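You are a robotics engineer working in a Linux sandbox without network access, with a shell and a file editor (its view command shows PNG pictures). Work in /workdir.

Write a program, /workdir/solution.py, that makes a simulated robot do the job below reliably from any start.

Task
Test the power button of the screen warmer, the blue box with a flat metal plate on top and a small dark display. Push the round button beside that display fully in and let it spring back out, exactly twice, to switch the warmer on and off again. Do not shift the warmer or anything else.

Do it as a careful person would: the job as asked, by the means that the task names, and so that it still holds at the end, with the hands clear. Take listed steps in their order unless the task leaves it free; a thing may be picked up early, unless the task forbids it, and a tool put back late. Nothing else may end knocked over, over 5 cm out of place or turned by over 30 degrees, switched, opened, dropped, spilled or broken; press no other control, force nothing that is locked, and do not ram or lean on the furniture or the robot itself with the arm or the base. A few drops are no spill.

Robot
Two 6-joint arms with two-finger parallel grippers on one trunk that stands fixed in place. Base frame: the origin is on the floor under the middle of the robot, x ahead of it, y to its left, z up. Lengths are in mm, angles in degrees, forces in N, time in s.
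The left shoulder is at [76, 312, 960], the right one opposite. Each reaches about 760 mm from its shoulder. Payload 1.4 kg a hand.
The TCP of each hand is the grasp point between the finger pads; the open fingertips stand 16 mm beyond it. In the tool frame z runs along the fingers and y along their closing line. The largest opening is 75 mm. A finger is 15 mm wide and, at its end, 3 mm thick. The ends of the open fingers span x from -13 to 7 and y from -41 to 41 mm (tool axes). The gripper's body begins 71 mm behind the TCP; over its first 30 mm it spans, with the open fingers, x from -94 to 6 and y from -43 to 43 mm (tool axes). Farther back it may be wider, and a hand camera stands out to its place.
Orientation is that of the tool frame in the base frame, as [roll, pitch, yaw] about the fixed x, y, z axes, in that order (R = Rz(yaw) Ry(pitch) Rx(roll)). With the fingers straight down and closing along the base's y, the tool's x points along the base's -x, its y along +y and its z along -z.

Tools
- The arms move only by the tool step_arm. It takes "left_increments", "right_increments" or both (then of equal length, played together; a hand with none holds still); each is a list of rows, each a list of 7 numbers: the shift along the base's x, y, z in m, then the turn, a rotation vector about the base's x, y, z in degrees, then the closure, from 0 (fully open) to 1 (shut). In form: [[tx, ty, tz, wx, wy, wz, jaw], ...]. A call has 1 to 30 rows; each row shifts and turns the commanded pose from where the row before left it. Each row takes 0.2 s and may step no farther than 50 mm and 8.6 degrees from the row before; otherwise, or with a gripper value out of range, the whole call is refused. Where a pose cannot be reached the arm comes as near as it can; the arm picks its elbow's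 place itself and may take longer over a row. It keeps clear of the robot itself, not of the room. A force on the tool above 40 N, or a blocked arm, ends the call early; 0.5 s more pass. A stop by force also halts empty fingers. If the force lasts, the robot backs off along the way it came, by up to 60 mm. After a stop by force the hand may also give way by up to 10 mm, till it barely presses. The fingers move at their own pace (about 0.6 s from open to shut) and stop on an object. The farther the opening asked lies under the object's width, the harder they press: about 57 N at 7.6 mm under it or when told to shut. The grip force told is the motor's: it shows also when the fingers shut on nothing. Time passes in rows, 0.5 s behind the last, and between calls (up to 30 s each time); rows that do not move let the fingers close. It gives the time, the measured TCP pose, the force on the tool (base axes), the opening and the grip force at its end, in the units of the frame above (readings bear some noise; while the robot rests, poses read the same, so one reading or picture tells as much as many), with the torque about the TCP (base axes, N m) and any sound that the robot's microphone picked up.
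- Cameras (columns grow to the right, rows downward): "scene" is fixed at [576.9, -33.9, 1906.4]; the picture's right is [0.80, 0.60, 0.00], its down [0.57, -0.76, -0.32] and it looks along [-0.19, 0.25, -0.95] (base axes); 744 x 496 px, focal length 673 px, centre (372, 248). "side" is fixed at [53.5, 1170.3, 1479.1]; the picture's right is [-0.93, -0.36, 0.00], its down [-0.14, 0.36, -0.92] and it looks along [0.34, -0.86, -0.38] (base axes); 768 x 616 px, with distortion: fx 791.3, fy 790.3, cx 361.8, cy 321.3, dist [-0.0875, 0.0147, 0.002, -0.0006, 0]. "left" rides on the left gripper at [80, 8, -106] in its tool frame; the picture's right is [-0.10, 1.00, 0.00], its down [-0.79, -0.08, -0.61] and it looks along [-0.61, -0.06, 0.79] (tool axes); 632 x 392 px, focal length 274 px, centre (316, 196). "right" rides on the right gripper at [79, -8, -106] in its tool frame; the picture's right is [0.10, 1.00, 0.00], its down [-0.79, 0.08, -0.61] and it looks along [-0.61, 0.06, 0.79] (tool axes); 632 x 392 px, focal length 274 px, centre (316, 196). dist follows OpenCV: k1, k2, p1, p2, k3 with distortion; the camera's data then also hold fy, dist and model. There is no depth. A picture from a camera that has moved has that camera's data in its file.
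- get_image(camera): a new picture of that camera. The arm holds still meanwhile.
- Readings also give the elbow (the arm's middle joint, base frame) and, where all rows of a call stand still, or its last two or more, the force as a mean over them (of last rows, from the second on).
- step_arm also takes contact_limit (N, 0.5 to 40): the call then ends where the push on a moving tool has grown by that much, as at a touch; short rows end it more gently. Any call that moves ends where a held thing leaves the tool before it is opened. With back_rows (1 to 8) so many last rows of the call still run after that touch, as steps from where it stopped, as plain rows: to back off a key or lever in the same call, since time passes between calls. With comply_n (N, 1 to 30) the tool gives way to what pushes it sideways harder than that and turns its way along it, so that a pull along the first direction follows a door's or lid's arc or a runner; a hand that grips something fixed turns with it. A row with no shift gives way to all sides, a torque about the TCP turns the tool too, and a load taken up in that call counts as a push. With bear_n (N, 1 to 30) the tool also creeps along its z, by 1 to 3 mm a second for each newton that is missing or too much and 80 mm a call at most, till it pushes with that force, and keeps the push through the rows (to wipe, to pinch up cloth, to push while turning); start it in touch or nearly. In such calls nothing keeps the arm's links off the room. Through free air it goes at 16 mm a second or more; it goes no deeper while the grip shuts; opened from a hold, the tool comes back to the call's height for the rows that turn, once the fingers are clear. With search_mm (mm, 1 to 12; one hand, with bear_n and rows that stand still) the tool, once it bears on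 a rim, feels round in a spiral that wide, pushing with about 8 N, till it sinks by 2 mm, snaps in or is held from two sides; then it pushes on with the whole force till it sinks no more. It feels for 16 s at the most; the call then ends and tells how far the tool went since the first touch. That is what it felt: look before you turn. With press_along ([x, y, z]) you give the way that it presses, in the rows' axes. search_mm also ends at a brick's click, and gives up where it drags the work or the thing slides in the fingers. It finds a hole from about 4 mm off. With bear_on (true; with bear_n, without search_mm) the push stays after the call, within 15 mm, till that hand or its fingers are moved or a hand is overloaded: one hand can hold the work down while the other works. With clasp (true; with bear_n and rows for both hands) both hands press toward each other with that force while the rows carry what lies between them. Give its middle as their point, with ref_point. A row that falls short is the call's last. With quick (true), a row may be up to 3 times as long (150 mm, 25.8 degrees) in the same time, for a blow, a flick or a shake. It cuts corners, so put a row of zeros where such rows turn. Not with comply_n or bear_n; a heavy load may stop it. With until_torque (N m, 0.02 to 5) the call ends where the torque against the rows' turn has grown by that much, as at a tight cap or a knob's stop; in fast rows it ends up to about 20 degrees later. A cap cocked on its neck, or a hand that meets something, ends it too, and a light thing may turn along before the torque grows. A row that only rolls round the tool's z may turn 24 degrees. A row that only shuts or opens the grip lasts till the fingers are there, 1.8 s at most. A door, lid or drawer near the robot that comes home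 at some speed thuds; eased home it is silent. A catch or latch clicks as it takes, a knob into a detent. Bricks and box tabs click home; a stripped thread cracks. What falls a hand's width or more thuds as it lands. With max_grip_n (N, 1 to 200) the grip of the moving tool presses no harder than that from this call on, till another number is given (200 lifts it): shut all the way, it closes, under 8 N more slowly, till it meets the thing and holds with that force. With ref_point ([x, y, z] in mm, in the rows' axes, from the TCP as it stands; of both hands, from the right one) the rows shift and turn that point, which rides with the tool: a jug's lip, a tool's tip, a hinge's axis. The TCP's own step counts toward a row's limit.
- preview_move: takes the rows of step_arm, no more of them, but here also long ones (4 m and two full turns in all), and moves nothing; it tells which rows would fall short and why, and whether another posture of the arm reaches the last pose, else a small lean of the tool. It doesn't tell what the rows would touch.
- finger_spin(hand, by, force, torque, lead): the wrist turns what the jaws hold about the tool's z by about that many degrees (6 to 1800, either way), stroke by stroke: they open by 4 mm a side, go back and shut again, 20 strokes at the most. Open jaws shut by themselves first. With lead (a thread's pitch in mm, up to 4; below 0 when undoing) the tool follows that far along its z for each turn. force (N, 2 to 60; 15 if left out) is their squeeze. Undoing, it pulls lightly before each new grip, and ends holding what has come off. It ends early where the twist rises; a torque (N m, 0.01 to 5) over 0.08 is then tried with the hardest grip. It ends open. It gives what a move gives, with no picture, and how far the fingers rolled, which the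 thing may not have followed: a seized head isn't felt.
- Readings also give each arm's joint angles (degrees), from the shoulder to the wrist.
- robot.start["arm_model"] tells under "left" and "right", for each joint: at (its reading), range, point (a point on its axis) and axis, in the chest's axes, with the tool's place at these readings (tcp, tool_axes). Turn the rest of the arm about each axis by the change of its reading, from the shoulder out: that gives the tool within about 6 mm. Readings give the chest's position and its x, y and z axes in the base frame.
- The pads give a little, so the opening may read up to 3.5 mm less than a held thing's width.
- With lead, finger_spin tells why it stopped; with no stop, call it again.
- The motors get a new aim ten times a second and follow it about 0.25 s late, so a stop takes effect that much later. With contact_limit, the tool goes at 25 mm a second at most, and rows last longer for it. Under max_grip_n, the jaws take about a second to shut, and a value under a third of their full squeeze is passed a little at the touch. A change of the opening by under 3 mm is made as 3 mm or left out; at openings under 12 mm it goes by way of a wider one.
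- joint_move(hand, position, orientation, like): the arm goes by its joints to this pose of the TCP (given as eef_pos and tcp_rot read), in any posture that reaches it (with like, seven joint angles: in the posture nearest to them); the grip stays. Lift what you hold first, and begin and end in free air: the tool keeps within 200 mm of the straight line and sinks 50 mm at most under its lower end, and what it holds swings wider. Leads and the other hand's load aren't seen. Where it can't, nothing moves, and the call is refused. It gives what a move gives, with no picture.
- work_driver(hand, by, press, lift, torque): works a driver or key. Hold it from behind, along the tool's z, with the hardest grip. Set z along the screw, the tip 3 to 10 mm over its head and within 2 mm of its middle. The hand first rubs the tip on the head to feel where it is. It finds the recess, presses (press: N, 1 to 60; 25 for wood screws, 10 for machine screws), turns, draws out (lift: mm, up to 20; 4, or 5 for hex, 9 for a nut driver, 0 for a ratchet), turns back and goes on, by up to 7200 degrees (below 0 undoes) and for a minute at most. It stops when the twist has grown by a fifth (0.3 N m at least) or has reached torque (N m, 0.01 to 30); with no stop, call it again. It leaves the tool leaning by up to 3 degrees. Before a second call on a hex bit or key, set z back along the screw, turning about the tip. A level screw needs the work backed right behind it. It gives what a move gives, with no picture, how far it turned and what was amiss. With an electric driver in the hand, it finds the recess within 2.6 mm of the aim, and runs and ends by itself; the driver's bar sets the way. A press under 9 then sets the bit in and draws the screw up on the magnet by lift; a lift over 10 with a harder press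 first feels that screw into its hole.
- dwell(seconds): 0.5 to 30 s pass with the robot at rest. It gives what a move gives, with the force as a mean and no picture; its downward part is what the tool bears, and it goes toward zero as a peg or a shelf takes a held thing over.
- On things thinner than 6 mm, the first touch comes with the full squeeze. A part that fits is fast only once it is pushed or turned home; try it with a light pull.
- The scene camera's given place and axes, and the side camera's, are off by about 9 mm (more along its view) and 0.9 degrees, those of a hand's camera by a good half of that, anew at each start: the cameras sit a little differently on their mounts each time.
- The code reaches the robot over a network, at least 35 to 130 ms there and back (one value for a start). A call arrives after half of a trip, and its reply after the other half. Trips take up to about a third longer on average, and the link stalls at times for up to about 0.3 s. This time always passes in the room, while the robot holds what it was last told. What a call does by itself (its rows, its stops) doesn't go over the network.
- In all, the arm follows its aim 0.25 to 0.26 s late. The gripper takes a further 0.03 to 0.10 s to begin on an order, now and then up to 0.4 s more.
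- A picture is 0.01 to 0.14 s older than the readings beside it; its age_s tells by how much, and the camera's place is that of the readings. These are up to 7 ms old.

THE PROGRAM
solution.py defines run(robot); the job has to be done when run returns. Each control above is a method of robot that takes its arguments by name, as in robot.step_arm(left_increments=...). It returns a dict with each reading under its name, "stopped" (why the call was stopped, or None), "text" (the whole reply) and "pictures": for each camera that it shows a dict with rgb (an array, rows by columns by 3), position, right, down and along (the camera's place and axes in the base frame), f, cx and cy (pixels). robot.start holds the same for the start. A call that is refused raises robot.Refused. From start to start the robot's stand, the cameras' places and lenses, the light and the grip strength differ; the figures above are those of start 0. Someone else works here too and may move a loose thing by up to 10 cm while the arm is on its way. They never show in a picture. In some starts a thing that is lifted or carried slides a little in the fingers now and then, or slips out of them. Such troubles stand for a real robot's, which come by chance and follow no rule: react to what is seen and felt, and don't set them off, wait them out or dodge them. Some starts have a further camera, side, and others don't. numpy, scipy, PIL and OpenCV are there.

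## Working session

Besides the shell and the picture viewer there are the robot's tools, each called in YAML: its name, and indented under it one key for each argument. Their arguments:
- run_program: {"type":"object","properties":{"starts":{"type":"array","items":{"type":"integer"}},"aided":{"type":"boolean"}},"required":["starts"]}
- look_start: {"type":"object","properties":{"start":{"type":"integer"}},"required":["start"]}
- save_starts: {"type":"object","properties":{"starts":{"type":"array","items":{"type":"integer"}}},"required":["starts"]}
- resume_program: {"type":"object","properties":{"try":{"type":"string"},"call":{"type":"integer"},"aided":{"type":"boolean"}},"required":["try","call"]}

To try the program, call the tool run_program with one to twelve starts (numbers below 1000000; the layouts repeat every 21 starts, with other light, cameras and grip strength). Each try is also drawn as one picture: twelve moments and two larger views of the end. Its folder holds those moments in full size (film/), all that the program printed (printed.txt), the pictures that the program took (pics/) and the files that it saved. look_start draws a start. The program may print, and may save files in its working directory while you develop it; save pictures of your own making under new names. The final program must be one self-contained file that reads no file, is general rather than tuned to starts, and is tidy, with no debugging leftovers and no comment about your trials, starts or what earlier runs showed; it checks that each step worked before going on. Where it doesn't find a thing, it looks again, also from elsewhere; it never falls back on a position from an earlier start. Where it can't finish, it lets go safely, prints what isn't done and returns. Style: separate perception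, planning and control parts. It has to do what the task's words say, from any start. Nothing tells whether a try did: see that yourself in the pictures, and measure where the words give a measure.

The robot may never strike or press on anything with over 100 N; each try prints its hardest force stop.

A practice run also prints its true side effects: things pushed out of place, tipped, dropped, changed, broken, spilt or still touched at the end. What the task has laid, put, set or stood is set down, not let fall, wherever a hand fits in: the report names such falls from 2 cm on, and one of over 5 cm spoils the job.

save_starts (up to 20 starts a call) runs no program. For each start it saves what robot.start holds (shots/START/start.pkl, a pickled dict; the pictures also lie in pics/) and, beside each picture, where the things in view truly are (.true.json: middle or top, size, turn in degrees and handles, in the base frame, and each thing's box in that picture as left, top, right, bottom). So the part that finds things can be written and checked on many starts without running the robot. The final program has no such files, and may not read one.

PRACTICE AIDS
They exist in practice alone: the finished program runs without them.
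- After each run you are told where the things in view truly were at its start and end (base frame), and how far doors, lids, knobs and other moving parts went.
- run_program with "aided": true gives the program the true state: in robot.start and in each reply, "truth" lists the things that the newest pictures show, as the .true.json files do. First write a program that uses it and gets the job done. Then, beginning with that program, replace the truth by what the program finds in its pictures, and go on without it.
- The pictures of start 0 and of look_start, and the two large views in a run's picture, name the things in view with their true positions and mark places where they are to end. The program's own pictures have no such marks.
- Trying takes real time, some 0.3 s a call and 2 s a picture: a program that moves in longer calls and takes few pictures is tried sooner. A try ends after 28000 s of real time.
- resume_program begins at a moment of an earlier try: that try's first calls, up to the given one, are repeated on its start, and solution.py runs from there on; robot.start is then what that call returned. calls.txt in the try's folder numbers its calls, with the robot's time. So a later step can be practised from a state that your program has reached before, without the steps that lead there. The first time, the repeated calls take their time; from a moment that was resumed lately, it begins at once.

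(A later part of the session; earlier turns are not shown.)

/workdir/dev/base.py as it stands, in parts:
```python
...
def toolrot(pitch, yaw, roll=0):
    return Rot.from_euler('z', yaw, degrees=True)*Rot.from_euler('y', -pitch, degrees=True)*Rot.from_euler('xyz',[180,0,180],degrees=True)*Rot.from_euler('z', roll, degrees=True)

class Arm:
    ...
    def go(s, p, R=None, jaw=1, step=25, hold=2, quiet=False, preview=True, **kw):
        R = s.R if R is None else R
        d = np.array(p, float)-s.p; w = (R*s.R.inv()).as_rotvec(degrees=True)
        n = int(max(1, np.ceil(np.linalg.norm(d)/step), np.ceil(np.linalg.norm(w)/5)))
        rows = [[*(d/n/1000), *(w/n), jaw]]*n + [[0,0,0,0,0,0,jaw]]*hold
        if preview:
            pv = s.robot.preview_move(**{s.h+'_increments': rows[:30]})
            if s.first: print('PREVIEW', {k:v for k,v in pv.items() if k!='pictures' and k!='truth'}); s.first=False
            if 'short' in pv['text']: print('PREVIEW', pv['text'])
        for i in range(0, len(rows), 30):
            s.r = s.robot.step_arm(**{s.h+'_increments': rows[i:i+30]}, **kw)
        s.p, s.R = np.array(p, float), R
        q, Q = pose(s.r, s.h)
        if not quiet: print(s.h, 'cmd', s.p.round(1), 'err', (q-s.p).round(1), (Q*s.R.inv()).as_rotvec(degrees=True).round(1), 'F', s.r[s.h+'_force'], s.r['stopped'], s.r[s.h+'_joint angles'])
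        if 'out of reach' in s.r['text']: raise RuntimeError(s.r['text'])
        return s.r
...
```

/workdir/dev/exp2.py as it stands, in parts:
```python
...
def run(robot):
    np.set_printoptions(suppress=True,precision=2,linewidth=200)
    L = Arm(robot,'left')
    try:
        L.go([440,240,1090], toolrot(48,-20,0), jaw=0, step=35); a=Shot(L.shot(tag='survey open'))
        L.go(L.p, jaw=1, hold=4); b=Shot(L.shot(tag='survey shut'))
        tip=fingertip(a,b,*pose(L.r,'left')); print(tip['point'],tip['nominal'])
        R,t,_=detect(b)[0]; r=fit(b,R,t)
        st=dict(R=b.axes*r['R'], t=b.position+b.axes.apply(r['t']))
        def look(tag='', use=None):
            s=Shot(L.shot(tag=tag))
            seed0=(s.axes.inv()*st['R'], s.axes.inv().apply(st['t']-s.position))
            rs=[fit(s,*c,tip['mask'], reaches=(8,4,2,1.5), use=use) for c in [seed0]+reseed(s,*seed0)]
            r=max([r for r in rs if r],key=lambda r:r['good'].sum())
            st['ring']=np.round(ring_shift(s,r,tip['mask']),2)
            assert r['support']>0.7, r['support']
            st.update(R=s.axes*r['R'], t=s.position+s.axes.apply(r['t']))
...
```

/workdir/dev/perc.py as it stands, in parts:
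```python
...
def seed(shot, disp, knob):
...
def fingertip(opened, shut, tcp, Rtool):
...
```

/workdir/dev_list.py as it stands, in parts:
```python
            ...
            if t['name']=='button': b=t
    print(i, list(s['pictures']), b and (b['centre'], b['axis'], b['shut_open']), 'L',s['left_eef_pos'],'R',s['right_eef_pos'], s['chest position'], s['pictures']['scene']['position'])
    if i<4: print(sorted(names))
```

View /workdir/pics/a.png

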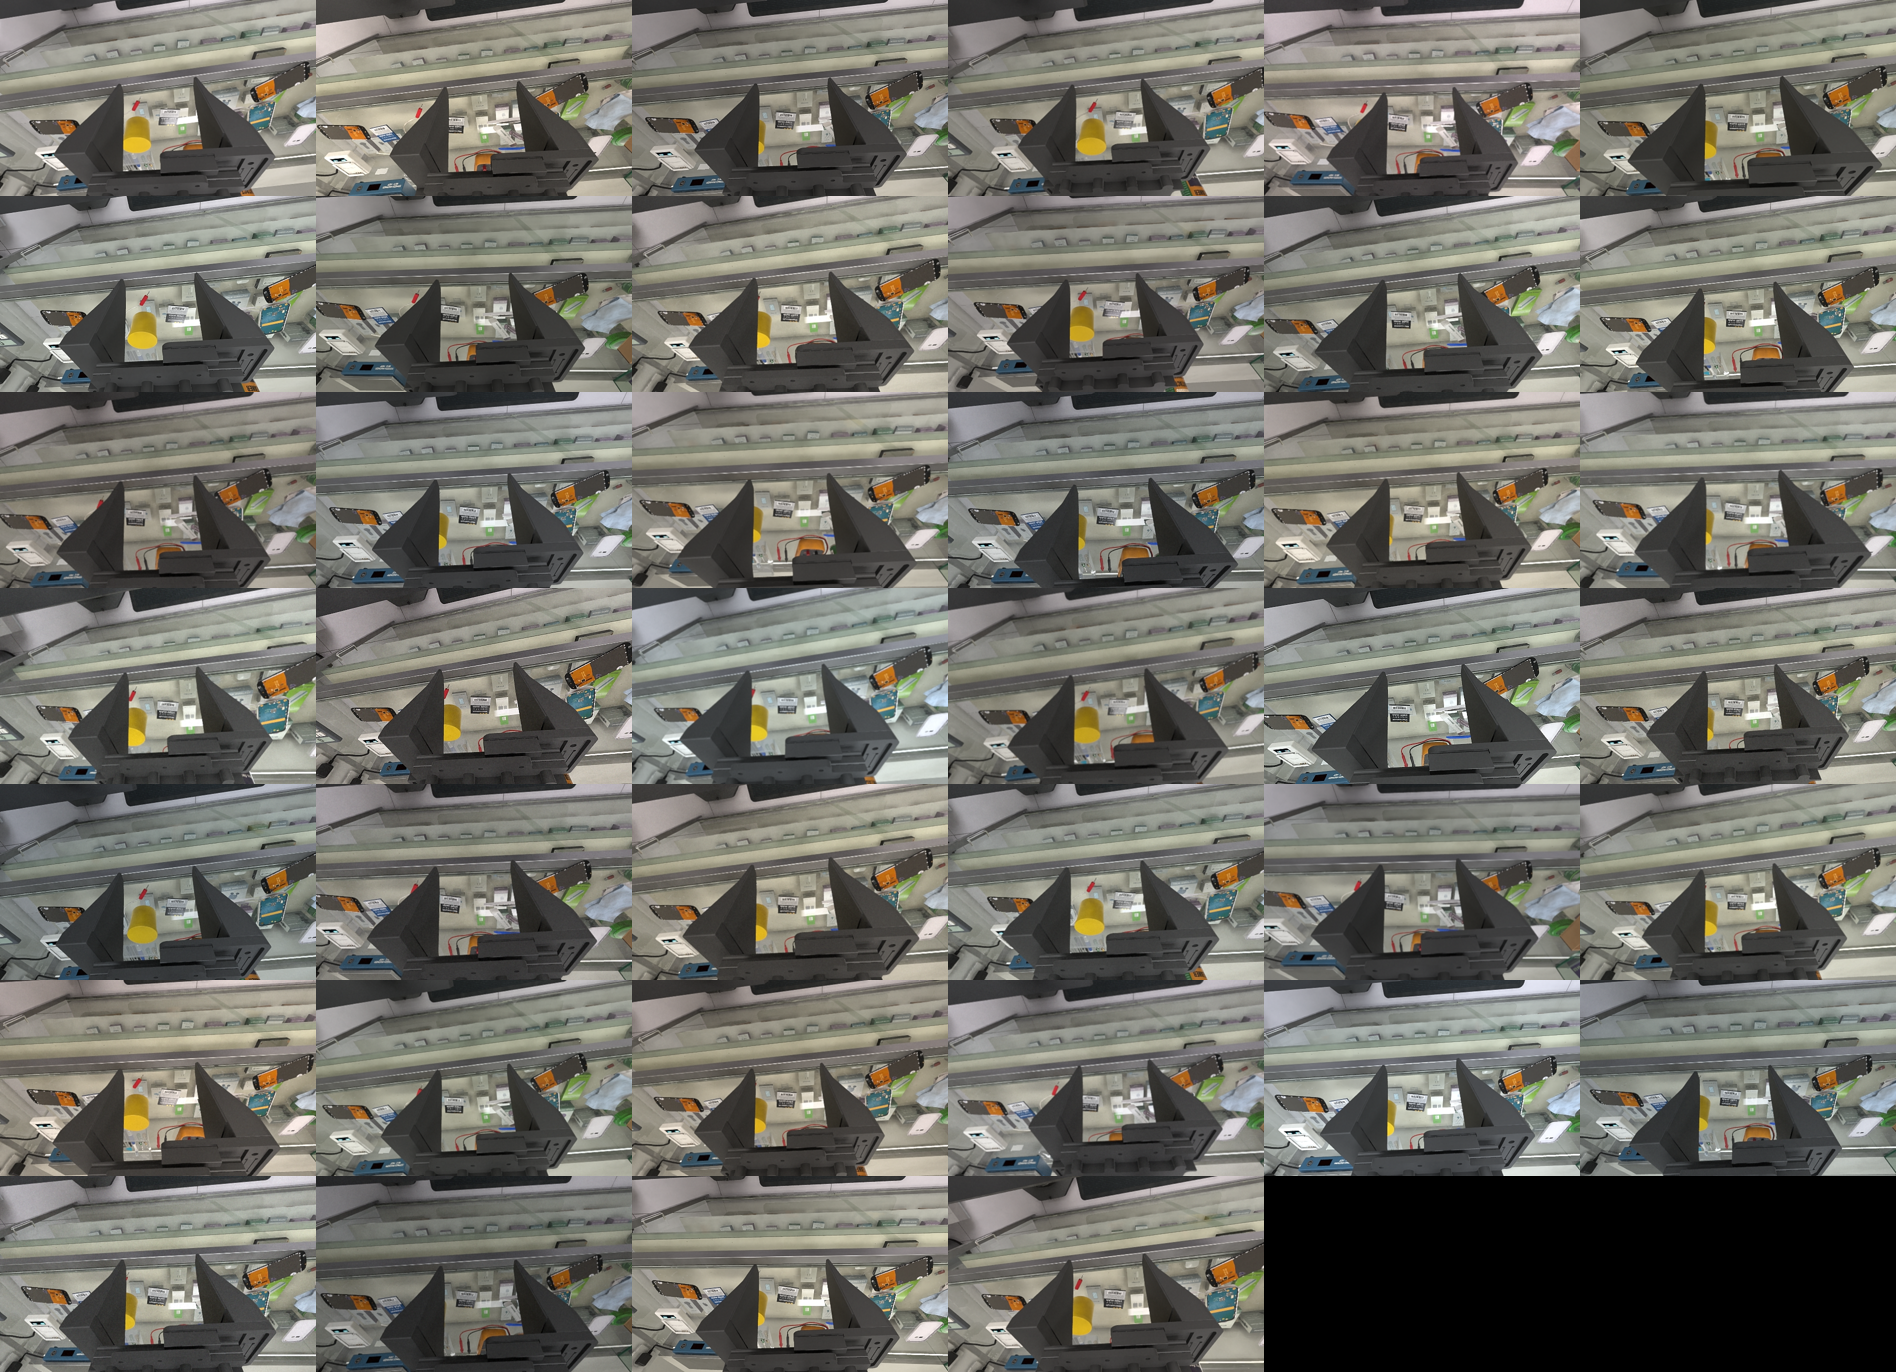

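```bash
cd /workdir; cat > dev/main.py <<'EOF'
"""Test the screen warmer's power button: push it fully in and let it out again, exactly twice.

The left hand's camera sees both the shut fingertips and the warmer's front panel, so the fingertip is steered
relative to the button by sight. The arm's own readings serve only to carry a sighting over to the next picture.

Panel frame: origin on the front face in the middle of the button, x into the face, y to the left, z up.
Lengths are in mm and angles in degrees.
"""
from dataclasses import dataclass
from itertools import product

import cv2
import numpy as np
from scipy import ndimage
from scipy.optimize import least_squares
from scipy.spatial.transform import Rotation

X, Y, Z = np.eye(3)

# The warmer's front, in the panel frame.
BODY_RIGHT, BODY_LEFT, BODY_BOTTOM, BODY_TOP, BODY_FILLET = -32.0, 168.0, -22.0, 16.0, 4.0
DISPLAY_RIGHT, DISPLAY_LEFT, DISPLAY_HALF_HEIGHT, DISPLAY_PROUD = 33.0, 79.0, 11.0, 0.3
BUTTON_RADIUS, RING_RADIUS, RING_PROUD = 10.0, 8.0, 1.3
BUTTON_STROKE = 1.0

# The fingers, in the tool frame: the corner of the shut pair that the camera sees, and how far apart the open ends are.
NOMINAL_TIP = np.array([6.0, 0.0, 16.0])
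OPEN_SPAN = 78.0


class Setback(Exception):
    """A step did not work out."""


def unit(v):
    return v / np.linalg.norm(v, axis=-1, keepdims=True)


@dataclass
class Frame:
    """The place of an inner frame within an outer one."""
    rot: Rotation
    origin: np.ndarray

    def outer(self, points):
        return self.rot.apply(points) + self.origin

    def inner(self, points):
        return self.rot.apply(points - self.origin, inverse=True)

    def inverse(self):
        return Frame(self.rot.inv(), self.inner(np.zeros(3)))

    def __mul__(self, other):
        return Frame(self.rot * other.rot, self.outer(other.origin))


# ---------------------------------------------------------------------------------------------------- perception

DISPLAY_LOWER, DISPLAY_UPPER, DISPLAY_NEAR, DISPLAY_FAR, BODY_LOWER, BODY_END, RING = range(7)
LEAST_PROBES = {DISPLAY_LOWER: 5, DISPLAY_UPPER: 5, DISPLAY_NEAR: 4, BODY_LOWER: 6}


class Shot:
    """A picture with its camera."""

    def __init__(self, picture):
        self.rgb = np.asarray(picture["rgb"], np.float32)
        self.focal = float(picture["f"])
        self.centre = np.array([picture["cx"], picture["cy"]], float) - 0.5
        axes = np.array([picture["right"], picture["down"], picture["along"]], float)
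        self.camera = Frame(Rotation.from_matrix(axes.T), np.array(picture["position"], float))

    def project(self, points):
        return self.centre + self.focal * points[..., :2] / np.maximum(points[..., 2:], 1e-3)

    def ray(self, pixels):
        flat = (pixels - self.centre) / self.focal
        return np.concatenate([flat, np.ones(flat.shape[:-1] + (1,))], -1)

    def shows(self, pixels, hidden):
        size = np.array(self.rgb.shape[1::-1])
        return (pixels > 4).all(-1) & (pixels < size - 5).all(-1) & (sample(hidden, pixels) < 0.01)


@dataclass
class Fingertip:
    point: np.ndarray  # in the camera's frame
    hidden: np.ndarray  # the pixels that the shut fingers cover


@dataclass
class Sighting:
    panel: Frame  # in the base frame
    tip: np.ndarray  # in the panel frame
    travel: float  # how far the button is in
    lit: bool


def sample(image, pixels):
    return ndimage.map_coordinates(image, [pixels[..., 1], pixels[..., 0]], order=1, mode="nearest")


def finger_end(grey, background, guess, ahead):
    """The pixel of the foremost point of a dark finger that one picture shows near `guess` and the other does not."""
    zoom, half = 4, 45
    middle = np.round(guess)

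    def window(image):
        patch = cv2.getRectSubPix(image, (2 * half + 1, 2 * half + 1), tuple(map(float, middle)))
        return cv2.resize(patch, None, fx=zoom, fy=zoom, interpolation=cv2.INTER_CUBIC)

    front, behind = window(grey), window(background)
    covered = front < 0.65 * behind
    if covered.sum() < 40 * zoom ** 2:
        return None
    tone = np.median(front[covered])
    labels, count = ndimage.label((front < (behind + tone) / 2) & (behind > 1.5 * tone))
    if count == 0:
        return None
    largest = labels == 1 + np.argmax(np.bincount(labels.ravel())[1:])
    pixels = (np.argwhere(largest)[:, ::-1] + 0.5) / zoom - 0.5 - half + middle
    along = pixels @ ahead
    end = np.sort(along)[-6:].mean()
    cap = pixels[along > end - 2].mean(0)
    return cap + ahead * (end - cap @ ahead)


def find_fingertip(opened, shut, tool):
    """Place the shut fingertips in the camera's frame. The known span of the open ones gives their distance."""
    mount = shut.camera.inverse() * tool
    expected = mount.outer(NOMINAL_TIP + np.outer([0, -0.5, 0.5], OPEN_SPAN * Y))
    guesses = shut.project(expected)
    across = unit(guesses[2] - guesses[1])
    ahead = np.array([across[1], -across[0]])
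    grey_open, grey_shut = opened.rgb.mean(2), shut.rgb.mean(2)
    ends = [finger_end(grey_shut, grey_open, guesses[0], ahead)]
    ends += [finger_end(grey_open, grey_shut, guess, ahead) for guess in guesses[1:]]
    if any(end is None for end in ends):
        return None
    spread = shut.ray(np.array(ends)) * expected[:, 2:] / expected[0, 2]
    depth = OPEN_SPAN / np.linalg.norm(spread[2] - spread[1])
    point = depth * spread[0]
    off_middle = np.linalg.norm(point - depth * spread[1:].mean(0))
    if off_middle > 3 or np.linalg.norm(point - expected[0]) > 30:
        return None
    spine = ends[0] - np.outer(np.arange(8, 30), ahead)
    labels, _ = ndimage.label(grey_shut < 1.6 * np.median(sample(grey_shut, spine)))
    columns, rows = np.round(spine).astype(int).T
    fingers = np.isin(labels, labels[rows, columns]) & (labels > 0)
    return Fingertip(point, ndimage.binary_dilation(fingers, iterations=3).astype(np.float32))


def outline(eye):
    """Probes along the panel's edges as seen from `eye`: points, tangents, outward directions and kinds."""
    parts = []

    def add(kind, points, tangent, outward):
        parts.append((points, np.broadcast_to(tangent, points.shape), np.broadcast_to(outward, points.shape),
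                      np.full(len(points), kind)))

    def add_rounded(kind, axis, tangent, outward):
        grazing = unit(np.cross(axis - eye, tangent))
        grazing *= np.sign(grazing @ (outward - X))[:, None]
        add(kind, axis + BODY_FILLET * grazing, tangent, grazing)

    x, h, r = -DISPLAY_PROUD, DISPLAY_HALF_HEIGHT, BODY_FILLET
    for kind, side in ((DISPLAY_LOWER, -1), (DISPLAY_UPPER, 1)):
        add(kind, np.linspace([x, DISPLAY_RIGHT + 2.5, side * h], [x, DISPLAY_LEFT - 2.5, side * h], 14), Y, side * Z)
    for kind, y, side in ((DISPLAY_NEAR, DISPLAY_RIGHT, -1), (DISPLAY_FAR, DISPLAY_LEFT, 1)):
        add(kind, np.linspace([x, y, 2.5 - h], [x, y, h - 2.5], 10), Z, side * Y)
    z = BODY_BOTTOM + r
    add_rounded(BODY_LOWER, np.linspace([r, BODY_RIGHT + 5, z], [r, BODY_LEFT - 5, z], 48), Y, -Z)
    for y, side in ((BODY_RIGHT + r, -1), (BODY_LEFT - r, 1)):
        if side * (y - eye[1]) > 0:
            add_rounded(BODY_END, np.linspace([r, y, z + 1], [r, y, BODY_TOP], 12), Z, side * Y)
    angles = np.linspace(0, 2 * np.pi, 36, endpoint=False)
    radial = np.outer(np.cos(angles), Y) + np.outer(np.sin(angles), Z)
    add(RING, RING_RADIUS * radial - RING_PROUD * X, np.cross(X, radial), radial)
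    return [np.concatenate(column) for column in zip(*parts)]


def locate_edges(shot, pixels, normals, kinds, reach):
    """For each probe, the pixel of its kind of edge within `reach` along its normal, and whether there is one."""
    step = 0.25
    offsets = np.arange(-reach - 3, reach + 3 + step / 2, step)
    lines = pixels[:, None] + normals[:, None] * offsets[:, None]
    sideways = 0.8 * (normals[:, ::-1] * [1, -1])[:, None]
    strips = np.stack([lines - sideways, lines, lines + sideways])
    red, blue = (sample(shot.rgb[..., channel], strips).mean(0) for channel in (0, 2))

    def derivative(profiles, order):
        return ndimage.gaussian_filter1d(profiles, 0.8 / step, axis=1, order=order, mode="nearest") / step ** order

    response = np.select([kinds[:, None] <= DISPLAY_FAR, kinds[:, None] == RING],
                         [derivative(blue, 1), -derivative(red, 2)], -derivative(blue - red, 1))
    peaks = (response == ndimage.maximum_filter1d(response, 3, axis=1)) & (np.abs(offsets) <= reach)
    best = np.clip((response * peaks * np.exp(-0.5 * (offsets / (1.2 * reach)) ** 2)).argmax(1), 1, len(offsets) - 2)
    probes = np.arange(len(pixels))
    before, peak, after = (response[probes, best + k] for k in (-1, 0, 1))
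    fraction = np.clip(0.5 * (before - after) / np.minimum(before - 2 * peak + after, -1e-6), -1, 1)
    return pixels + normals * (offsets[best] + step * fraction)[:, None], peaks[probes, best] & (peak > 3)


def fit_panel(shot, seed, hidden):
    """Fit the outline to the picture from `seed`, a panel frame in the camera's frame.

    Returns the number of probes that agree, the frame and the button's travel, or None if the panel is not there.
    """
    frame, travel = seed, 0.0
    for reach in (8, 4, 2, 1.5):
        points, tangents, outwards, kinds = outline(frame.inner(np.zeros(3)))
        sliding = np.outer(kinds == RING, X)
        # Blur widens the blue into its dark or grey surroundings by a fraction of a pixel.
        bleeding = np.select([kinds <= DISPLAY_FAR, kinds == RING], [1.0, 0.0], 0.75)
        placed = points + travel * sliding
        pixels = shot.project(frame.outer(placed))
        normals = unit(shot.project(frame.outer(placed + 0.1 * tangents)) - pixels + 1e-9)[:, ::-1] * [1, -1]
        outside = shot.project(frame.outer(placed + 0.1 * outwards)) - pixels
        normals *= np.sign(np.sum(normals * outside, 1))[:, None]
        edges, found = locate_edges(shot, pixels, normals, kinds, reach)
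        visible = shot.shows(pixels, hidden)
        found &= visible
        if found.sum() < 20:
            return None

        def moved(v, start=frame):
            return Frame(Rotation.from_rotvec(v[:3] / 100) * start.rot, start.origin + v[3:6])

        def misfit(v):
            drawn = shot.project(moved(v).outer(points + v[6] * sliding))
            return np.sum((drawn - edges) * normals, 1) - v[7] * bleeding

        def residuals(v):
            turned = (moved(v).rot * seed.rot.inv()).as_rotvec(degrees=True)
            return np.r_[misfit(v)[found], reach * np.r_[0.02 * turned, 0.05 * v[6], v[7] - 0.45]]

        best = least_squares(residuals, np.r_[np.zeros(6), travel, 0.45], loss="cauchy", f_scale=0.2 * reach,
                             max_nfev=25).x
        frame, travel = moved(best), best[6]
    agreeing = found & (np.abs(misfit(best)) < 0.7)
    complete = all(agreeing[kinds == kind].sum() >= least for kind, least in LEAST_PROBES.items())
    upright = (shot.camera * frame).rot.apply(Z)[2] > np.cos(np.radians(15))
    if not (complete and upright and agreeing.sum() > 0.65 * visible.sum()):
        return None
    return agreeing.sum(), frame, travel


def button_candidates(shot, blue):
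    """Where the button might be, in the camera's frame: dark oval holes in the blue, ranged by their width."""
    brightness = shot.rgb.max(2)
    labels, _ = ndimage.label(ndimage.binary_fill_holes(blue) & ~blue)
    for label in np.flatnonzero(np.bincount(labels.ravel()) > 25)[1:]:
        hole = labels == label
        if np.median(brightness[hole]) > np.median(brightness[ndimage.binary_dilation(hole, iterations=4) & blue]):
            continue
        rays = unit(shot.ray(np.argwhere(hole)[:, ::-1]))
        half_width = 2 * np.sqrt(np.linalg.eigvalsh(np.cov(rays.T))[-1])
        yield unit(rays.mean(0)) * BUTTON_RADIUS / half_width


def panel_seeds(shot, hidden):
    """For each button candidate, the upright panel frame whose blue face and display match the picture best."""
    red, green, blue = cv2.GaussianBlur(shot.rgb, (0, 0), 0.7).transpose(2, 0, 1)
    mask = (blue - red > 0.25 * blue + 3) & (green > red) & (blue > 0.97 * green)
    blueness = cv2.GaussianBlur(mask.astype(np.float32), (0, 0), 1)
    y, z = (grid.ravel() for grid in np.mgrid[BODY_RIGHT - 10:DISPLAY_LEFT + 10:3, BODY_BOTTOM - 7:BODY_TOP + 2:3])
    points = np.outer(y, Y) + np.outer(z, Z)
    display = (y > DISPLAY_RIGHT) & (y < DISPLAY_LEFT) & (np.abs(z) < DISPLAY_HALF_HEIGHT)
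    beyond = (y < BODY_RIGHT) | (z < BODY_BOTTOM)
    face = ~display & ~beyond & (np.hypot(y, z) > BUTTON_RADIUS)

    def match(frame):
        pixels = shot.project(frame.outer(points))
        visible, values = shot.shows(pixels, hidden), sample(blueness, pixels)
        if min((part & visible).sum() for part in (face, display, beyond)) < 25:
            return 0
        return values[face & visible].mean() - 0.7 * values[display & visible].mean() - 0.3 * values[beyond & visible].mean()

    for button in button_candidates(shot, mask):
        bearing = np.degrees(np.arctan2(*shot.camera.rot.apply(button)[1::-1]))
        turns = [shot.camera.rot.inv() * Rotation.from_euler("xz", [lean, bearing + yaw], degrees=True)
                 for yaw, lean in product(range(-72, 73, 6), (-6, -3, 0, 3, 6))]
        frames = (Frame(turn, scale * button + turn.apply(X)) for turn in turns for scale in (0.84, 0.92, 1, 1.08, 1.16))
        best = max(frames, key=match)
        if match(best) > 0.55:
            yield best


def display_is_lit(shot, frame, hidden):
    y, z = (grid.ravel() for grid in np.mgrid[DISPLAY_RIGHT + 2:DISPLAY_LEFT - 2:0.7, -9:9:0.7])
    pixels = shot.project(frame.outer(np.outer(y, Y) + np.outer(z, Z)))
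    pixels = pixels[shot.shows(pixels, hidden)]
    red, blue = (sample(shot.rgb[..., channel], pixels) for channel in (0, 2))
    return bool(np.mean((red > 110) & (red > blue + 30)) > 0.03)


def sight_panel(shot, finger, expected=None):
    """Find the panel in a picture: near where it is expected (base frame), or else anywhere. None if not seen."""
    fit = expected and fit_panel(shot, shot.camera.inverse() * expected, finger.hidden)
    if not fit:
        fits = (fit_panel(shot, seed, finger.hidden) for seed in panel_seeds(shot, finger.hidden))
        fit = max(filter(None, fits), key=lambda candidate: candidate[0], default=None)
    if not fit:
        return None
    _, frame, travel = fit
    return Sighting(shot.camera * frame, frame.inner(finger.point), travel, display_is_lit(shot, frame, finger.hidden))


# ------------------------------------------------------------------------------------------------------ planning

def attitude(pitch, yaw, roll=0):
    """The fingers swung forward from straight down by `pitch`, headed `yaw` to the left and rolled about themselves."""
    return Rotation.from_euler("ZYZ", [yaw, 180 - pitch, roll], degrees=True)


# Poses high over the counter, from which the hand's camera looks across it.
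LOOKOUTS = [Frame(attitude(pitch, yaw), np.array(place, float)) for place, pitch, yaw in (
    ((440, 240, 1090), 48, -20), ((420, 160, 1120), 35, -10), ((420, 300, 1120), 40, 15), ((440, 100, 1110), 45, -40))]

# Attitudes in the panel frame. The hand slants down over what lies before the warmer, one corner of the fingertips
# leads, and the camera looks at the button from the display's side. The later ones reach farther to the right.
PRESS_ATTITUDES = [attitude(55, -20, 80), attitude(55, -27, 80), attitude(58, -32, 80)]

# Fingertip goals in the panel frame, each with how closely it has to be met.
WAY_IN = [((-110, 90, 80), 40), ((-65, 42, 36), 15)]
LINE_UP = [((-40, 14, 12), 9), ((-27, 4, 3), 7), ((-18, 0, 0), 6), ((-11, 0, 0), 4.5)]

# Moves in the panel frame. The release goes straight back first, so that the fingertip does not rub over the button.
RELEASE = [(-32, 0, 0), (-28, 12, 25)]
CLEAR_OFF = (-50, 60, 80)

PUSH_STEP = 1.5
OFF_CENTRE = 6.0
# The soft arm's push grows with the lead of its command over the fingertip. These leads count from the switching
# point, the last one from the start of the push; all stay short of the push that would slide the warmer.
SEATING_LEAD, FIRM_LEAD, MOST_LEAD = 4.0, 8.0, 14.0
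MOST_SLIDE = 1.5


def tool_goal(panel, turn, goal, tip_in_tool=NOMINAL_TIP):
    """The tool's pose in the base frame that puts the fingertip at `goal`, with attitude `turn` in the panel frame."""
    return panel * Frame(turn, np.asarray(goal) - turn.apply(tip_in_tool))


def push_step(tip):
    """The next small move in the panel frame: onward while over the button, and toward its middle."""
    onward = PUSH_STEP if np.hypot(*tip[1:]) < OFF_CENTRE else 0.0
    return np.r_[onward, np.clip(-0.7 * tip[1:], -3, 3)]


def is_fully_in(travel, lead_past_switch):
    return lead_past_switch >= (SEATING_LEAD if travel > 0.8 * BUTTON_STROKE else FIRM_LEAD)


# ------------------------------------------------------------------------------------------------------- control

class Hand:
    """The left arm, its gripper and its camera."""

    def __init__(self, robot):
        self.robot = robot
        self.reading = robot.start
        self.closure = 0

    @property
    def tool(self):
        return Frame(Rotation.from_euler("xyz", self.reading["left_tcp_rot"], degrees=True),
                     np.array(self.reading["left_eef_pos"], float))

    def way_to(self, goal):
        return goal.origin - self.tool.origin, (goal.rot * self.tool.rot.inv()).as_rotvec(degrees=True)

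    def rows(self, shift, turn=np.zeros(3), pace=20):
        count = int(max(1, np.ceil(np.linalg.norm(shift) / pace), np.ceil(np.linalg.norm(turn) / 5)))
        return [[*map(float, shift / 1000 / count), *map(float, turn / count), self.closure]] * count

    def play(self, rows, settle=2):
        rows = rows + self.rows(np.zeros(3)) * settle
        for first in range(0, len(rows), 30):
            self.reading = self.robot.step_arm(left_increments=rows[first:first + 30])
            if self.reading["stopped"]:
                raise Setback(f"the arm was stopped ({self.reading['stopped']})")
            if "out of reach" in self.reading["text"]:
                raise Setback("a pose was out of reach")

    def shift(self, *shifts):
        self.play([row for shift in shifts for row in self.rows(shift)])

    def go(self, goal, pace=25):
        self.play(self.rows(*self.way_to(goal), pace))

    def reaches(self, goal):
        rows = self.rows(*self.way_to(goal), pace=45)
        return "every row is in reach" in self.robot.preview_move(left_increments=rows[:30])["text"]

    def set_closure(self, closure):
        self.closure = closure
        self.play([], settle=5)

    def shot(self):
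        return Shot(self.robot.get_image(camera="left")["pictures"]["left"])


class ButtonTest:
    PRESSES = 2
    ATTEMPTS = 4

    def __init__(self, robot):
        self.hand = Hand(robot)
        self.finger = None
        self.seen = None
        self.near = False
        self.display_states = []
        self.clicks = 0
        self.full_presses = 0

    @property
    def switchings(self):
        return max(len(self.display_states) - 1, self.clicks)

    def look(self):
        for _ in range(2):
            seen = sight_panel(self.hand.shot(), self.finger, self.seen.panel)
            if seen:
                self.seen = seen
                if self.display_states[-1:] != [seen.lit]:
                    self.display_states.append(seen.lit)
                return
        raise Setback("the warmer's panel was lost from view")

    def shift(self, *shifts):
        self.hand.shift(*self.seen.panel.rot.apply(shifts))

    def find_warmer(self, first_lookout):
        for lookout in LOOKOUTS[first_lookout:] + LOOKOUTS[:first_lookout]:
            if not self.hand.reaches(lookout):
                continue
            self.hand.go(lookout, pace=35)
            self.finger = self.finger or self.measure_fingertip()
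            seen = self.finger and sight_panel(self.hand.shot(), self.finger)
            if seen:
                self.seen = seen
                return
        raise Setback("the warmer's button was not found" if self.finger else "the fingertips could not be made out")

    def measure_fingertip(self):
        if self.hand.closure:
            self.hand.set_closure(0)
        opened = self.hand.shot()
        self.hand.set_closure(1)
        return find_fingertip(opened, self.hand.shot(), self.hand.tool)

    def reachable_attitude(self):
        for spare, turn in product((35, 12), PRESS_ATTITUDES):
            if self.hand.reaches(tool_goal(self.seen.panel, turn, (spare, 0, 12))):
                return turn
        raise Setback("the button is out of reach")

    def come_near(self):
        for goal, tolerance in WAY_IN:
            for _ in range(3):
                tip_in_tool = self.hand.tool.inner(self.seen.panel.outer(self.seen.tip))
                target = tool_goal(self.seen.panel, self.reachable_attitude(), goal, tip_in_tool)
                self.near = True
                self.hand.go(target)
                self.look()
                if np.linalg.norm(self.seen.tip - goal) < tolerance:
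                    break
            else:
                raise Setback("the hand did not get before the warmer")

    def line_up(self):
        for goal, tolerance in LINE_UP:
            for gain in (1, 0.7, 0.7, 0.7):
                before = self.seen.panel.origin
                self.shift(gain * (goal - self.seen.tip))
                self.look()
                if np.linalg.norm(self.seen.panel.origin - before) > 15:
                    raise Setback("the warmer has been moved")
                if np.linalg.norm(self.seen.tip - goal) < tolerance:
                    break
            else:
                raise Setback("the fingertip did not line up with the button")

    def push(self):
        """Advance in small steps until the warmer has switched and the button is fully in."""
        start, switchings = self.seen, self.switchings
        commanded, lead_at_switch = 0.0, None
        for _ in range(30):
            step = push_step(self.seen.tip)
            self.shift(step)
            self.clicks += "click" in self.hand.reading["text"]
            self.look()
            commanded += step[0]
            lead = commanded - (self.seen.tip[0] - start.tip[0])
            if self.switchings > switchings:
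                lead_at_switch = lead if lead_at_switch is None else lead_at_switch
                if is_fully_in(self.seen.travel - start.travel, lead - lead_at_switch):
                    self.full_presses += 1
                    return
            if lead > MOST_LEAD or start.panel.inner(self.seen.panel.origin)[0] > MOST_SLIDE:
                break
        print("The push was ended before the button was seen to be fully in.")

    def release(self):
        self.shift(*RELEASE)
        self.look()
        if self.seen.tip[0] > -20:
            raise Setback("the fingertip did not come off the button")

    def clear_off(self):
        if self.near:
            self.near = False
            self.shift(RELEASE[0], CLEAR_OFF)

    def attempt(self, number):
        self.find_warmer(number % len(LOOKOUTS))
        self.come_near()
        for _ in range(self.PRESSES + 1):
            if self.switchings < self.PRESSES:
                self.line_up()
                self.push()
                self.release()

    def carry_out(self):
        for number in range(self.ATTEMPTS):
            for step in (lambda: self.attempt(number), self.clear_off):
                try:
                    step()
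                except (Setback, self.hand.robot.Refused) as setback:
                    print(f"Setback: {setback}.")
            if self.switchings >= self.PRESSES:
                break

    def report(self):
        faults = []
        if self.switchings != self.PRESSES:
            faults.append(f"the warmer switched {self.switchings} times instead of {self.PRESSES}")
        if self.full_presses < self.switchings:
            faults.append(f"only {self.full_presses} presses were seen to go fully in")
        if self.display_states[-1:] == [True]:
            faults.append("the display is still lit")
        print("Not done: " + "; ".join(faults) + "." if faults else "Done: the warmer was switched on and off again.")


def run(robot):
    test = ButtonTest(robot)
    test.carry_out()
    test.report()
EOF
cat > dev/wrap.py <<'EOF'


# ---- dev wrapper
import pickle as _pk
_run = run
class _Spy:
    def __init__(s, robot):
        s.r=robot; s.start=robot.start; s.Refused=robot.Refused; s.log=[]; s.last=robot.start; s.cmd=np.zeros(3)
    def step_arm(s, **k):
        r=s.r.step_arm(**k); s.last=r; s.cmd=s.cmd+np.array(k['left_increments'])[:,:3].sum(0)*1000; return r
    def preview_move(s, **k): return s.r.preview_move(**k)
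    def get_image(s, **k):
        r=s.r.get_image(**k)
        s.log.append(dict(tag='',cam='left',pic=r['pictures']['left'],truth=r.get('truth'),reading={a:b for a,b in s.last.items() if a not in('pictures','truth')},rtruth=s.last.get('truth'),cmd=s.cmd.copy()))
        return r
def run(robot):
    global sight_panel
    import io, sys, inspect
    np.set_printoptions(suppress=True,precision=1,linewidth=200)
    spy=_Spy(robot); inner=sight_panel; lines=[]
    def traced(shot,finger,expected=None):
        v=inner(shot,finger,expected); e=spy.log[-1]
        tag=[f.function for f in inspect.stack()[1:3] if f.function!='look'][0]; e['tag']=tag
        b=[t for t in (e['truth'] or []) if t['name']=='button']; b=b[0] if b else {}
        rd=e['reading']
        lines.append(f"{len(spy.log)-1:2d} {tag:11s} cmd {spy.cmd} "+(f"tip {v.tip} trav {v.travel:5.2f} lit {int(v.lit)} W {v.panel.origin}" if v else 'NOT SEEN')+f" F {rd['left_force']} now {b.get('now')} {b.get('centre')} q {rd['left_joint angles'][3]} {'CLICK' if 'heard' in rd['text'] else ''}")
        if len(lines)==1: lines.insert(0,f'finger {finger.point}')
        return v
    sight_panel=traced
    try: _run(spy)
    finally:
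        sight_panel=inner
        open('trace.txt','w').write('\n'.join(lines)+'\n'); _pk.dump(spy.log,open('log.pkl','wb'))
EOF
cat > dev/off.py <<'EOF'
import sys, pickle, time, glob; sys.path.insert(0,'dev')
from main import *
np.set_printoptions(suppress=True,precision=2,linewidth=200)
def tool(r): return Frame(Rotation.from_euler('xyz',r['left_tcp_rot'],degrees=True),np.array(r['left_eef_pos'],float))
if __name__=='__main__':
  for f in sys.argv[1:]:
    log=[e for e in pickle.load(open(f,'rb')) if e['cam']=='left']
    fg=find_fingertip(Shot(log[0]['pic']),Shot(log[1]['pic']),tool(log[1]['reading'])); print(f,fg and fg.point)
    prev=None
    for i,e in enumerate(log[1:],1):
        t=time.time(); s=Shot(e['pic']); v=sight_panel(s,fg,prev); t1=time.time(); g=sight_panel(s,fg); t2=time.time()
        b=[x for x in e['truth'] or [] if x['name']=='button']
        print(i,e['tag'],v and (v.tip,round(v.travel,2),v.lit,v.panel.rot.as_euler('xyz',degrees=True)),'| global',g and g.tip,b and b[0]['now'],round(t1-t,2),round(t2-t1,2))
        if v: prev=v.panel
EOF
python - <<'EOF'
import sys; sys.path.insert(0,'dev')
from main import *; from kin import toolrot
print((attitude(55,-20,80)*toolrot(55,-20,80).inv()).magnitude())
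EOF
python dev/off.py runs/007_start0/log.pkl runs/004_start3/log.pkl | cut -c1-200
```

```text
1.9428902930940247e-16
runs/007_start0/log.pkl [ -1.35 -17.82 139.48]
1 survey shut (array([-229.76,  158.83,  165.81]), np.float64(-0.42), False, array([-1.48,  5.22, -0.21])) | global [-229.76  158.83  165.81] -0.0 0.27 0.26
2  (array([-110.24,   64.85,   58.05]), np.float64(-0.23), False, array([-0.31,  4.94, -0.21])) | global [-110.24   64.85   58.05] -0.0 0.32 0.22
3  (array([-61.45,  35.16,  21.95]), np.float64(-0.06), False, array([-0.13,  4.77,  0.01])) | global [-61.45  35.16  21.95] -0.0 0.31 0.25
4  (array([-35.94,   9.51,  12.19]), np.float64(-0.04), False, array([-0.12,  4.68, -0.02])) | global [-35.94   9.51  12.19] -0.0 0.05 0.15
5  (array([-28.56,   3.52,  -1.25]), np.float64(-0.12), False, array([0.07, 4.75, 0.31])) | global [-28.56   3.52  -1.25] -0.0 0.04 0.16
6  (array([-17.87,  -1.72,   2.35]), np.float64(-0.16), False, array([-0.05,  4.95,  0.19])) | global [-17.87  -1.73   2.35] -0.0 0.05 0.17
7  (array([-14.03,  -2.5 ,  -0.57]), np.float64(-0.17), False, array([-0.04,  4.91,  0.35])) | global [-14.03  -2.5   -0.57] -0.0 0.04 0.15
8  (array([-7.08,  2.81,  0.17]), np.float64(-0.14), False, array([-0.16,  4.91,  0.23])) | global None -0.0 0.04 0.02
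9 in 0 (array([-5.76,  2.18, -0.38]), np.float64(-0.15), False, array([-0.06,  4.89,  0.32])) | global None -0.0 0.04 0.02
10 in 1 (array([-4.28,  1.61,  0.32]), np.float64(-0.15), False, array([-0.07,  4.94,  0.29])) | global None -0.0 0.04 0.02
11 in 2 (array([-3.56,  1.33, -0.11]), np.float64(-0.16), False, array([-0.1 ,  4.95,  0.26])) | global None -0.0 0.04 0.02
12 in 3 (array([-3.36,  1.18, -0.84]), np.float64(-0.13), False, array([-0.06,  4.87,  0.3 ])) | global None -0.0 0.04 0.02
13 in 4 (array([-3.37,  1.02, -1.24]), np.float64(-0.09), False, array([-0.08,  4.91,  0.35])) | global None 0.1 0.04 0.02
14 in 5 (array([-3.13,  0.73, -0.43]), np.float64(0.15), False, array([-0.14,  4.9 ,  0.29])) | global None 0.3 0.04 0.02
15 in 6 (array([-2.7 ,  0.12,  0.13]), np.float64(0.45), True, array([-0.06,  4.85,  0.39])) | global None 0.6 0.04 0.02
16 in 7 (array([-2.23, -0.34,  0.6 ]), np.float64(0.84), True, array([0.01, 5.05, 0.47])) | global None 1.0 0.04 0.02
17 in 8 (array([-2.24,  0.37,  0.54]), np.float64(0.87), True, array([-0.03,  5.13,  0.39])) | global None 1.0 0.04 0.02
18 in 9 (array([-2.13,  0.14,  1.08]), np.float64(0.93), True, array([0.04, 4.92, 0.5 ])) | global None 1.0 0.04 0.02
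19 in 10 (array([-2.22,  0.44, -0.42]), np.float64(0.89), True, array([-0.05,  5.04,  0.47])) | global None 1.0 0.04 0.02
20 in 11 (array([-2.3 ,  0.66, -0.18]), np.float64(0.88), True, array([-0.06,  5.03,  0.5 ])) | global None 1.0 0.04 0.02
21 in 12 (array([-2.29,  0.93,  0.06]), np.float64(0.9), True, array([-0.  ,  5.08,  0.54])) | global None 1.0 0.05 0.03
22 in 13 (array([-2.22,  0.88, -0.55]), np.float64(0.91), True, array([0.03, 5.  , 0.62])) | global None 1.0 0.05 0.03
23 in 14 (array([-2.35,  1.02, -0.44]), np.float64(0.88), True, array([-0.12,  5.09,  0.54])) | global None 1.0 0.05 0.03
24 in 15 (array([-2.12,  0.74, -0.6 ]), np.float64(0.94), True, array([0.08, 4.94, 0.73])) | global None 1.0 0.05 0.03
25 in 16 (array([-2.22,  0.87, -0.47]), np.float64(0.93), True, array([0.02, 4.98, 0.67])) | global None 1.0 0.05 0.02
26 in 17 (array([-2.26,  0.9 , -0.1 ]), np.float64(0.91), True, array([0.01, 4.99, 0.65])) | global None 1.0 0.04 0.03
27 in 18 (array([-2.26,  0.81, -0.13]), np.float64(0.92), True, array([-0.05,  4.96,  0.65])) | global None 1.0 0.05 0.03
28 in 19 (array([-2.2 ,  0.72,  0.05]), np.float64(0.92), True, array([0.01, 4.96, 0.72])) | global None 1.0 0.04 0.02
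29 in 20 (array([-2.34,  0.7 ,  0.01]), np.float64(0.89), True, array([-0.07,  4.97,  0.69])) | global None 1.0 0.04 0.02
30 in 21 (array([-2.29,  0.66, -0.01]), np.float64(0.92), True, array([-0.03,  4.99,  0.74])) | global None 1.0 0.04 0.02
31 in 22 (array([-2.2 ,  0.55, -0.08]), np.float64(0.94), True, array([-0.02,  4.88,  0.76])) | global None 1.1 0.04 0.02
32 in 23 (array([-2.35,  0.62, -0.07]), np.float64(0.88), True, array([-0.03,  4.96,  0.81])) | global None 1.1 0.04 0.03
33 in 24 (array([-2.27,  0.53, -0.08]), np.float64(0.92), True, array([-0.02,  4.94,  0.83])) | global None 1.1 0.04 0.03
34 in 25 (array([-2.28,  0.53, -0.06]), np.float64(0.91), True, array([-0.04,  4.92,  0.84])) | global None 1.1 0.04 0.03
35 in 26 (array([-2.33,  0.58,  0.25]), np.float64(0.9), True, array([0.03, 4.93, 1.03])) | global None 1.1 0.05 0.02
36 in 27 (array([-2.23,  0.6 ,  0.62]), np.float64(0.93), True, array([0.03, 4.94, 1.21])) | global None 1.1 0.05 0.02
37 in 28 (array([-2.21,  0.59,  0.91]), np.float64(0.93), True, array([0.07, 4.85, 1.38])) | global None 1.1 0.05 0.11
38 in 29 (array([-2.28,  0.87,  2.2 ]), np.float64(0.93), True, array([0.04, 4.85, 1.74])) | global None 1.1 0.05 0.03
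39 in 30 (array([-2.26,  0.8 ,  2.22]), np.float64(0.95), True, array([0.02, 4.83, 1.97])) | global None 1.1 0.05 0.02
40 out 0 (array([-2.15,  0.67, -0.68]), np.float64(0.94), True, array([0.1 , 4.87, 2.08])) | global None 1.1 0.04 0.02
41 out 1 (array([-2.04,  0.64, -7.12]), np.float64(0.94), True, array([0.13, 4.84, 2.12])) | global None 1.0 0.04 0.02
42 out 2 (array([ -2.14,   1.11, -11.91]), np.float64(-0.13), True, array([-0.01,  4.85,  2.  ])) | global None -0.0 0.04 0.02
43 out 3 (array([ -2.02,   1.86, -13.23]), np.float64(-0.1), True, array([0.05, 4.91, 1.99])) | global None -0.0 0.05 0.03
44 out 4 (array([ -2.34,   3.57, -12.8 ]), np.float64(-0.18), True, array([-0.14,  4.88,  1.79])) | global None -0.0 0.05 0.03
45 out 5 (array([ -2.26,   4.37, -11.4 ]), np.float64(-0.12), True, array([-0.11,  4.8 ,  1.72])) | global None -0.0 0.05 0.02
46 out 6 (array([ -2.21,   5.72, -11.6 ]), np.float64(-0.13), True, array([-0.08,  4.75,  1.65])) | global None -0.0 0.05 0.03
47 out 7 (array([ -2.65,   7.14, -10.29]), np.float64(-0.13), True, array([-0.14,  4.78,  1.41])) | global None -0.0 0.05 0.11
48 out 8 (array([ -5.61,   9.06, -14.12]), np.float64(-0.16), True, array([-0.13,  4.58,  1.4 ])) | global [ -5.61   9.06 -14.12] -0.0 0.04 0.15
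49 out 9 (array([ -7.9 ,   9.38, -16.45]), np.float64(-0.17), True, array([-0.04,  4.67,  1.46])) | global [ -7.9    9.38 -16.45] -0.0 0.04 0.15
50 out 10 (array([-11.11,   8.45, -16.73]), np.float64(-0.14), True, array([-0.02,  4.61,  1.5 ])) | global [-11.11   8.45 -16.73] -0.0 0.05 0.17
51 out 11 (array([-13.94,   8.62, -16.18]), np.float64(-0.14), True, array([0.03, 4.67, 1.53])) | global [-13.94   8.62 -16.18] -0.0 0.05 0.15
52 out 12 (array([-16.66,   9.6 , -15.94]), np.float64(-0.14), True, array([-0.01,  4.75,  1.47])) | global [-16.66   9.6  -15.94] -0.0 0.03 0.15
53 out 13 (array([-20.07,   9.01, -15.51]), np.float64(-0.15), True, array([-0.02,  4.69,  1.51])) | global [-20.07   9.01 -15.51] -0.0 0.04 0.17
54 out 14 (array([-22.47,   8.17, -14.53]), np.float64(-0.11), True, array([0.01, 4.67, 1.52])) | global [-22.47   8.17 -14.53] -0.0 0.04 0.15
55  (array([-78.55,  17.97,  53.83]), np.float64(-0.11), True, array([0.21, 4.81, 1.47])) | global [-78.55  17.97  53.83] -0.0 0.24 0.15
runs/004_start3/log.pkl NoneTraceback (most recent call last):
  File "/workdir/dev/off.py", line 11, in <module>
    t=time.time(); s=Shot(e['pic']); v=sight_panel(s,fg,prev); t1=time.time(); g=sight_panel(s,fg); t2=time.time()
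                                       ~~~~~~~~~~~^^^^^^^^^^^
  File "/workdir/dev/main.py", line 302, in sight_panel
    fits = (fit_panel(shot, seed, finger.hidden) for seed in panel_seeds(shot, finger.hidden))
                                                                               ^^^^^^^^^^^^^
AttributeError: 'NoneType' object has no attribute 'hidden'
```

```bash
cd /workdir; sed -i 's/RING_PROUD = 10.0, 8.0, 1.3/RING_PROUD = 10.0, 8.0, 1.45/' dev/main.py; cat > dev/ft.py <<'EOF'
import sys; sys.path.insert(0,'dev')
from off import *
import main
from PIL import Image, ImageDraw
ims=[]
for f in sys.argv[1:]:
    log=[e for e in pickle.load(open(f,'rb')) if e['cam']=='left']
    a,b=Shot(log[0]['pic']),Shot(log[1]['pic']); T=tool(log[1]['reading'])
    mount=b.camera.inverse()*T
    exp=mount.outer(NOMINAL_TIP + np.outer([0, -0.5, 0.5], OPEN_SPAN * Y)); g=b.project(exp)
    across=unit(g[2]-g[1]); ahead=np.array([across[1],-across[0]])
    g0,g1=a.rgb.mean(2),b.rgb.mean(2)
    ends=[finger_end(g1,g0,g[0],ahead)]+[finger_end(g0,g1,x,ahead) for x in g[1:]]
    print(f,log[0]['tag'],log[1]['tag'],'guess',g.ravel().round(),'ends',*ends)
    if all(e is not None for e in ends):
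        sp=b.ray(np.array(ends))*exp[:,2:]/exp[0,2]; d=78/np.linalg.norm(sp[2]-sp[1]); print('   depth',round(d,1),'off',d*(sp[0]-sp[1:].mean(0)),'vs nominal',d*sp[0]-exp[0])
    for s,es in((a,ends[1:]),(b,ends[:1])):
        im=Image.fromarray(s.rgb.astype(np.uint8)); D=ImageDraw.Draw(im)
        for e in es:
            if e is not None: D.ellipse([e[0]-2,e[1]-2,e[0]+2,e[1]+2],outline=(255,0,0))
        ims.append(im.rotate(180).crop((156,130,476,392)))
c=6; W=Image.new('RGB',(320*c,262*((len(ims)+c-1)//c)))
for j,im in enumerate(ims): W.paste(im,(320*(j%c),262*(j//c)))
W.save('pics/a.png')
EOF
python dev/ft.py runs/007_start0/log.pkl runs/004_start3/log.pkl
```

```text
runs/007_start0/log.pkl survey open survey shut guess [313. 164. 240. 170. 389. 157.] ends [312.85 160.51] [237.98 167.13] [390.32 153.55]
   depth 139.5 off [-0.01  0.03  0.  ] vs nominal [-0.24 -1.26 -2.53]
runs/004_start3/log.pkl survey open survey open guess [313. 164. 240. 170. 390. 157.] ends [353.99 140.17] [202.98 149.  ] None
```

View /workdir/pics/a.png

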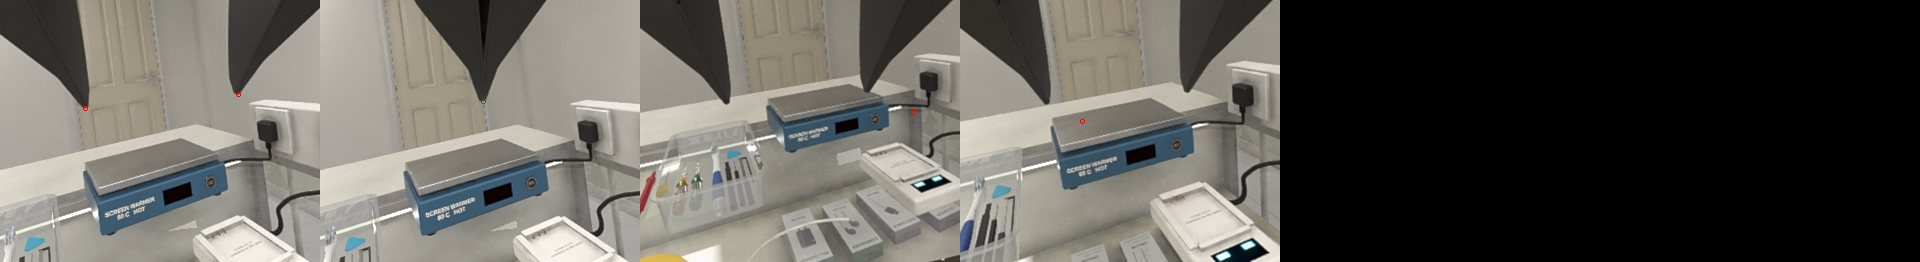

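```bash
cd /workdir; cat dev/main.py dev/wrap.py > solution.py; python -c "import solution"
```

```text
(no output)
```

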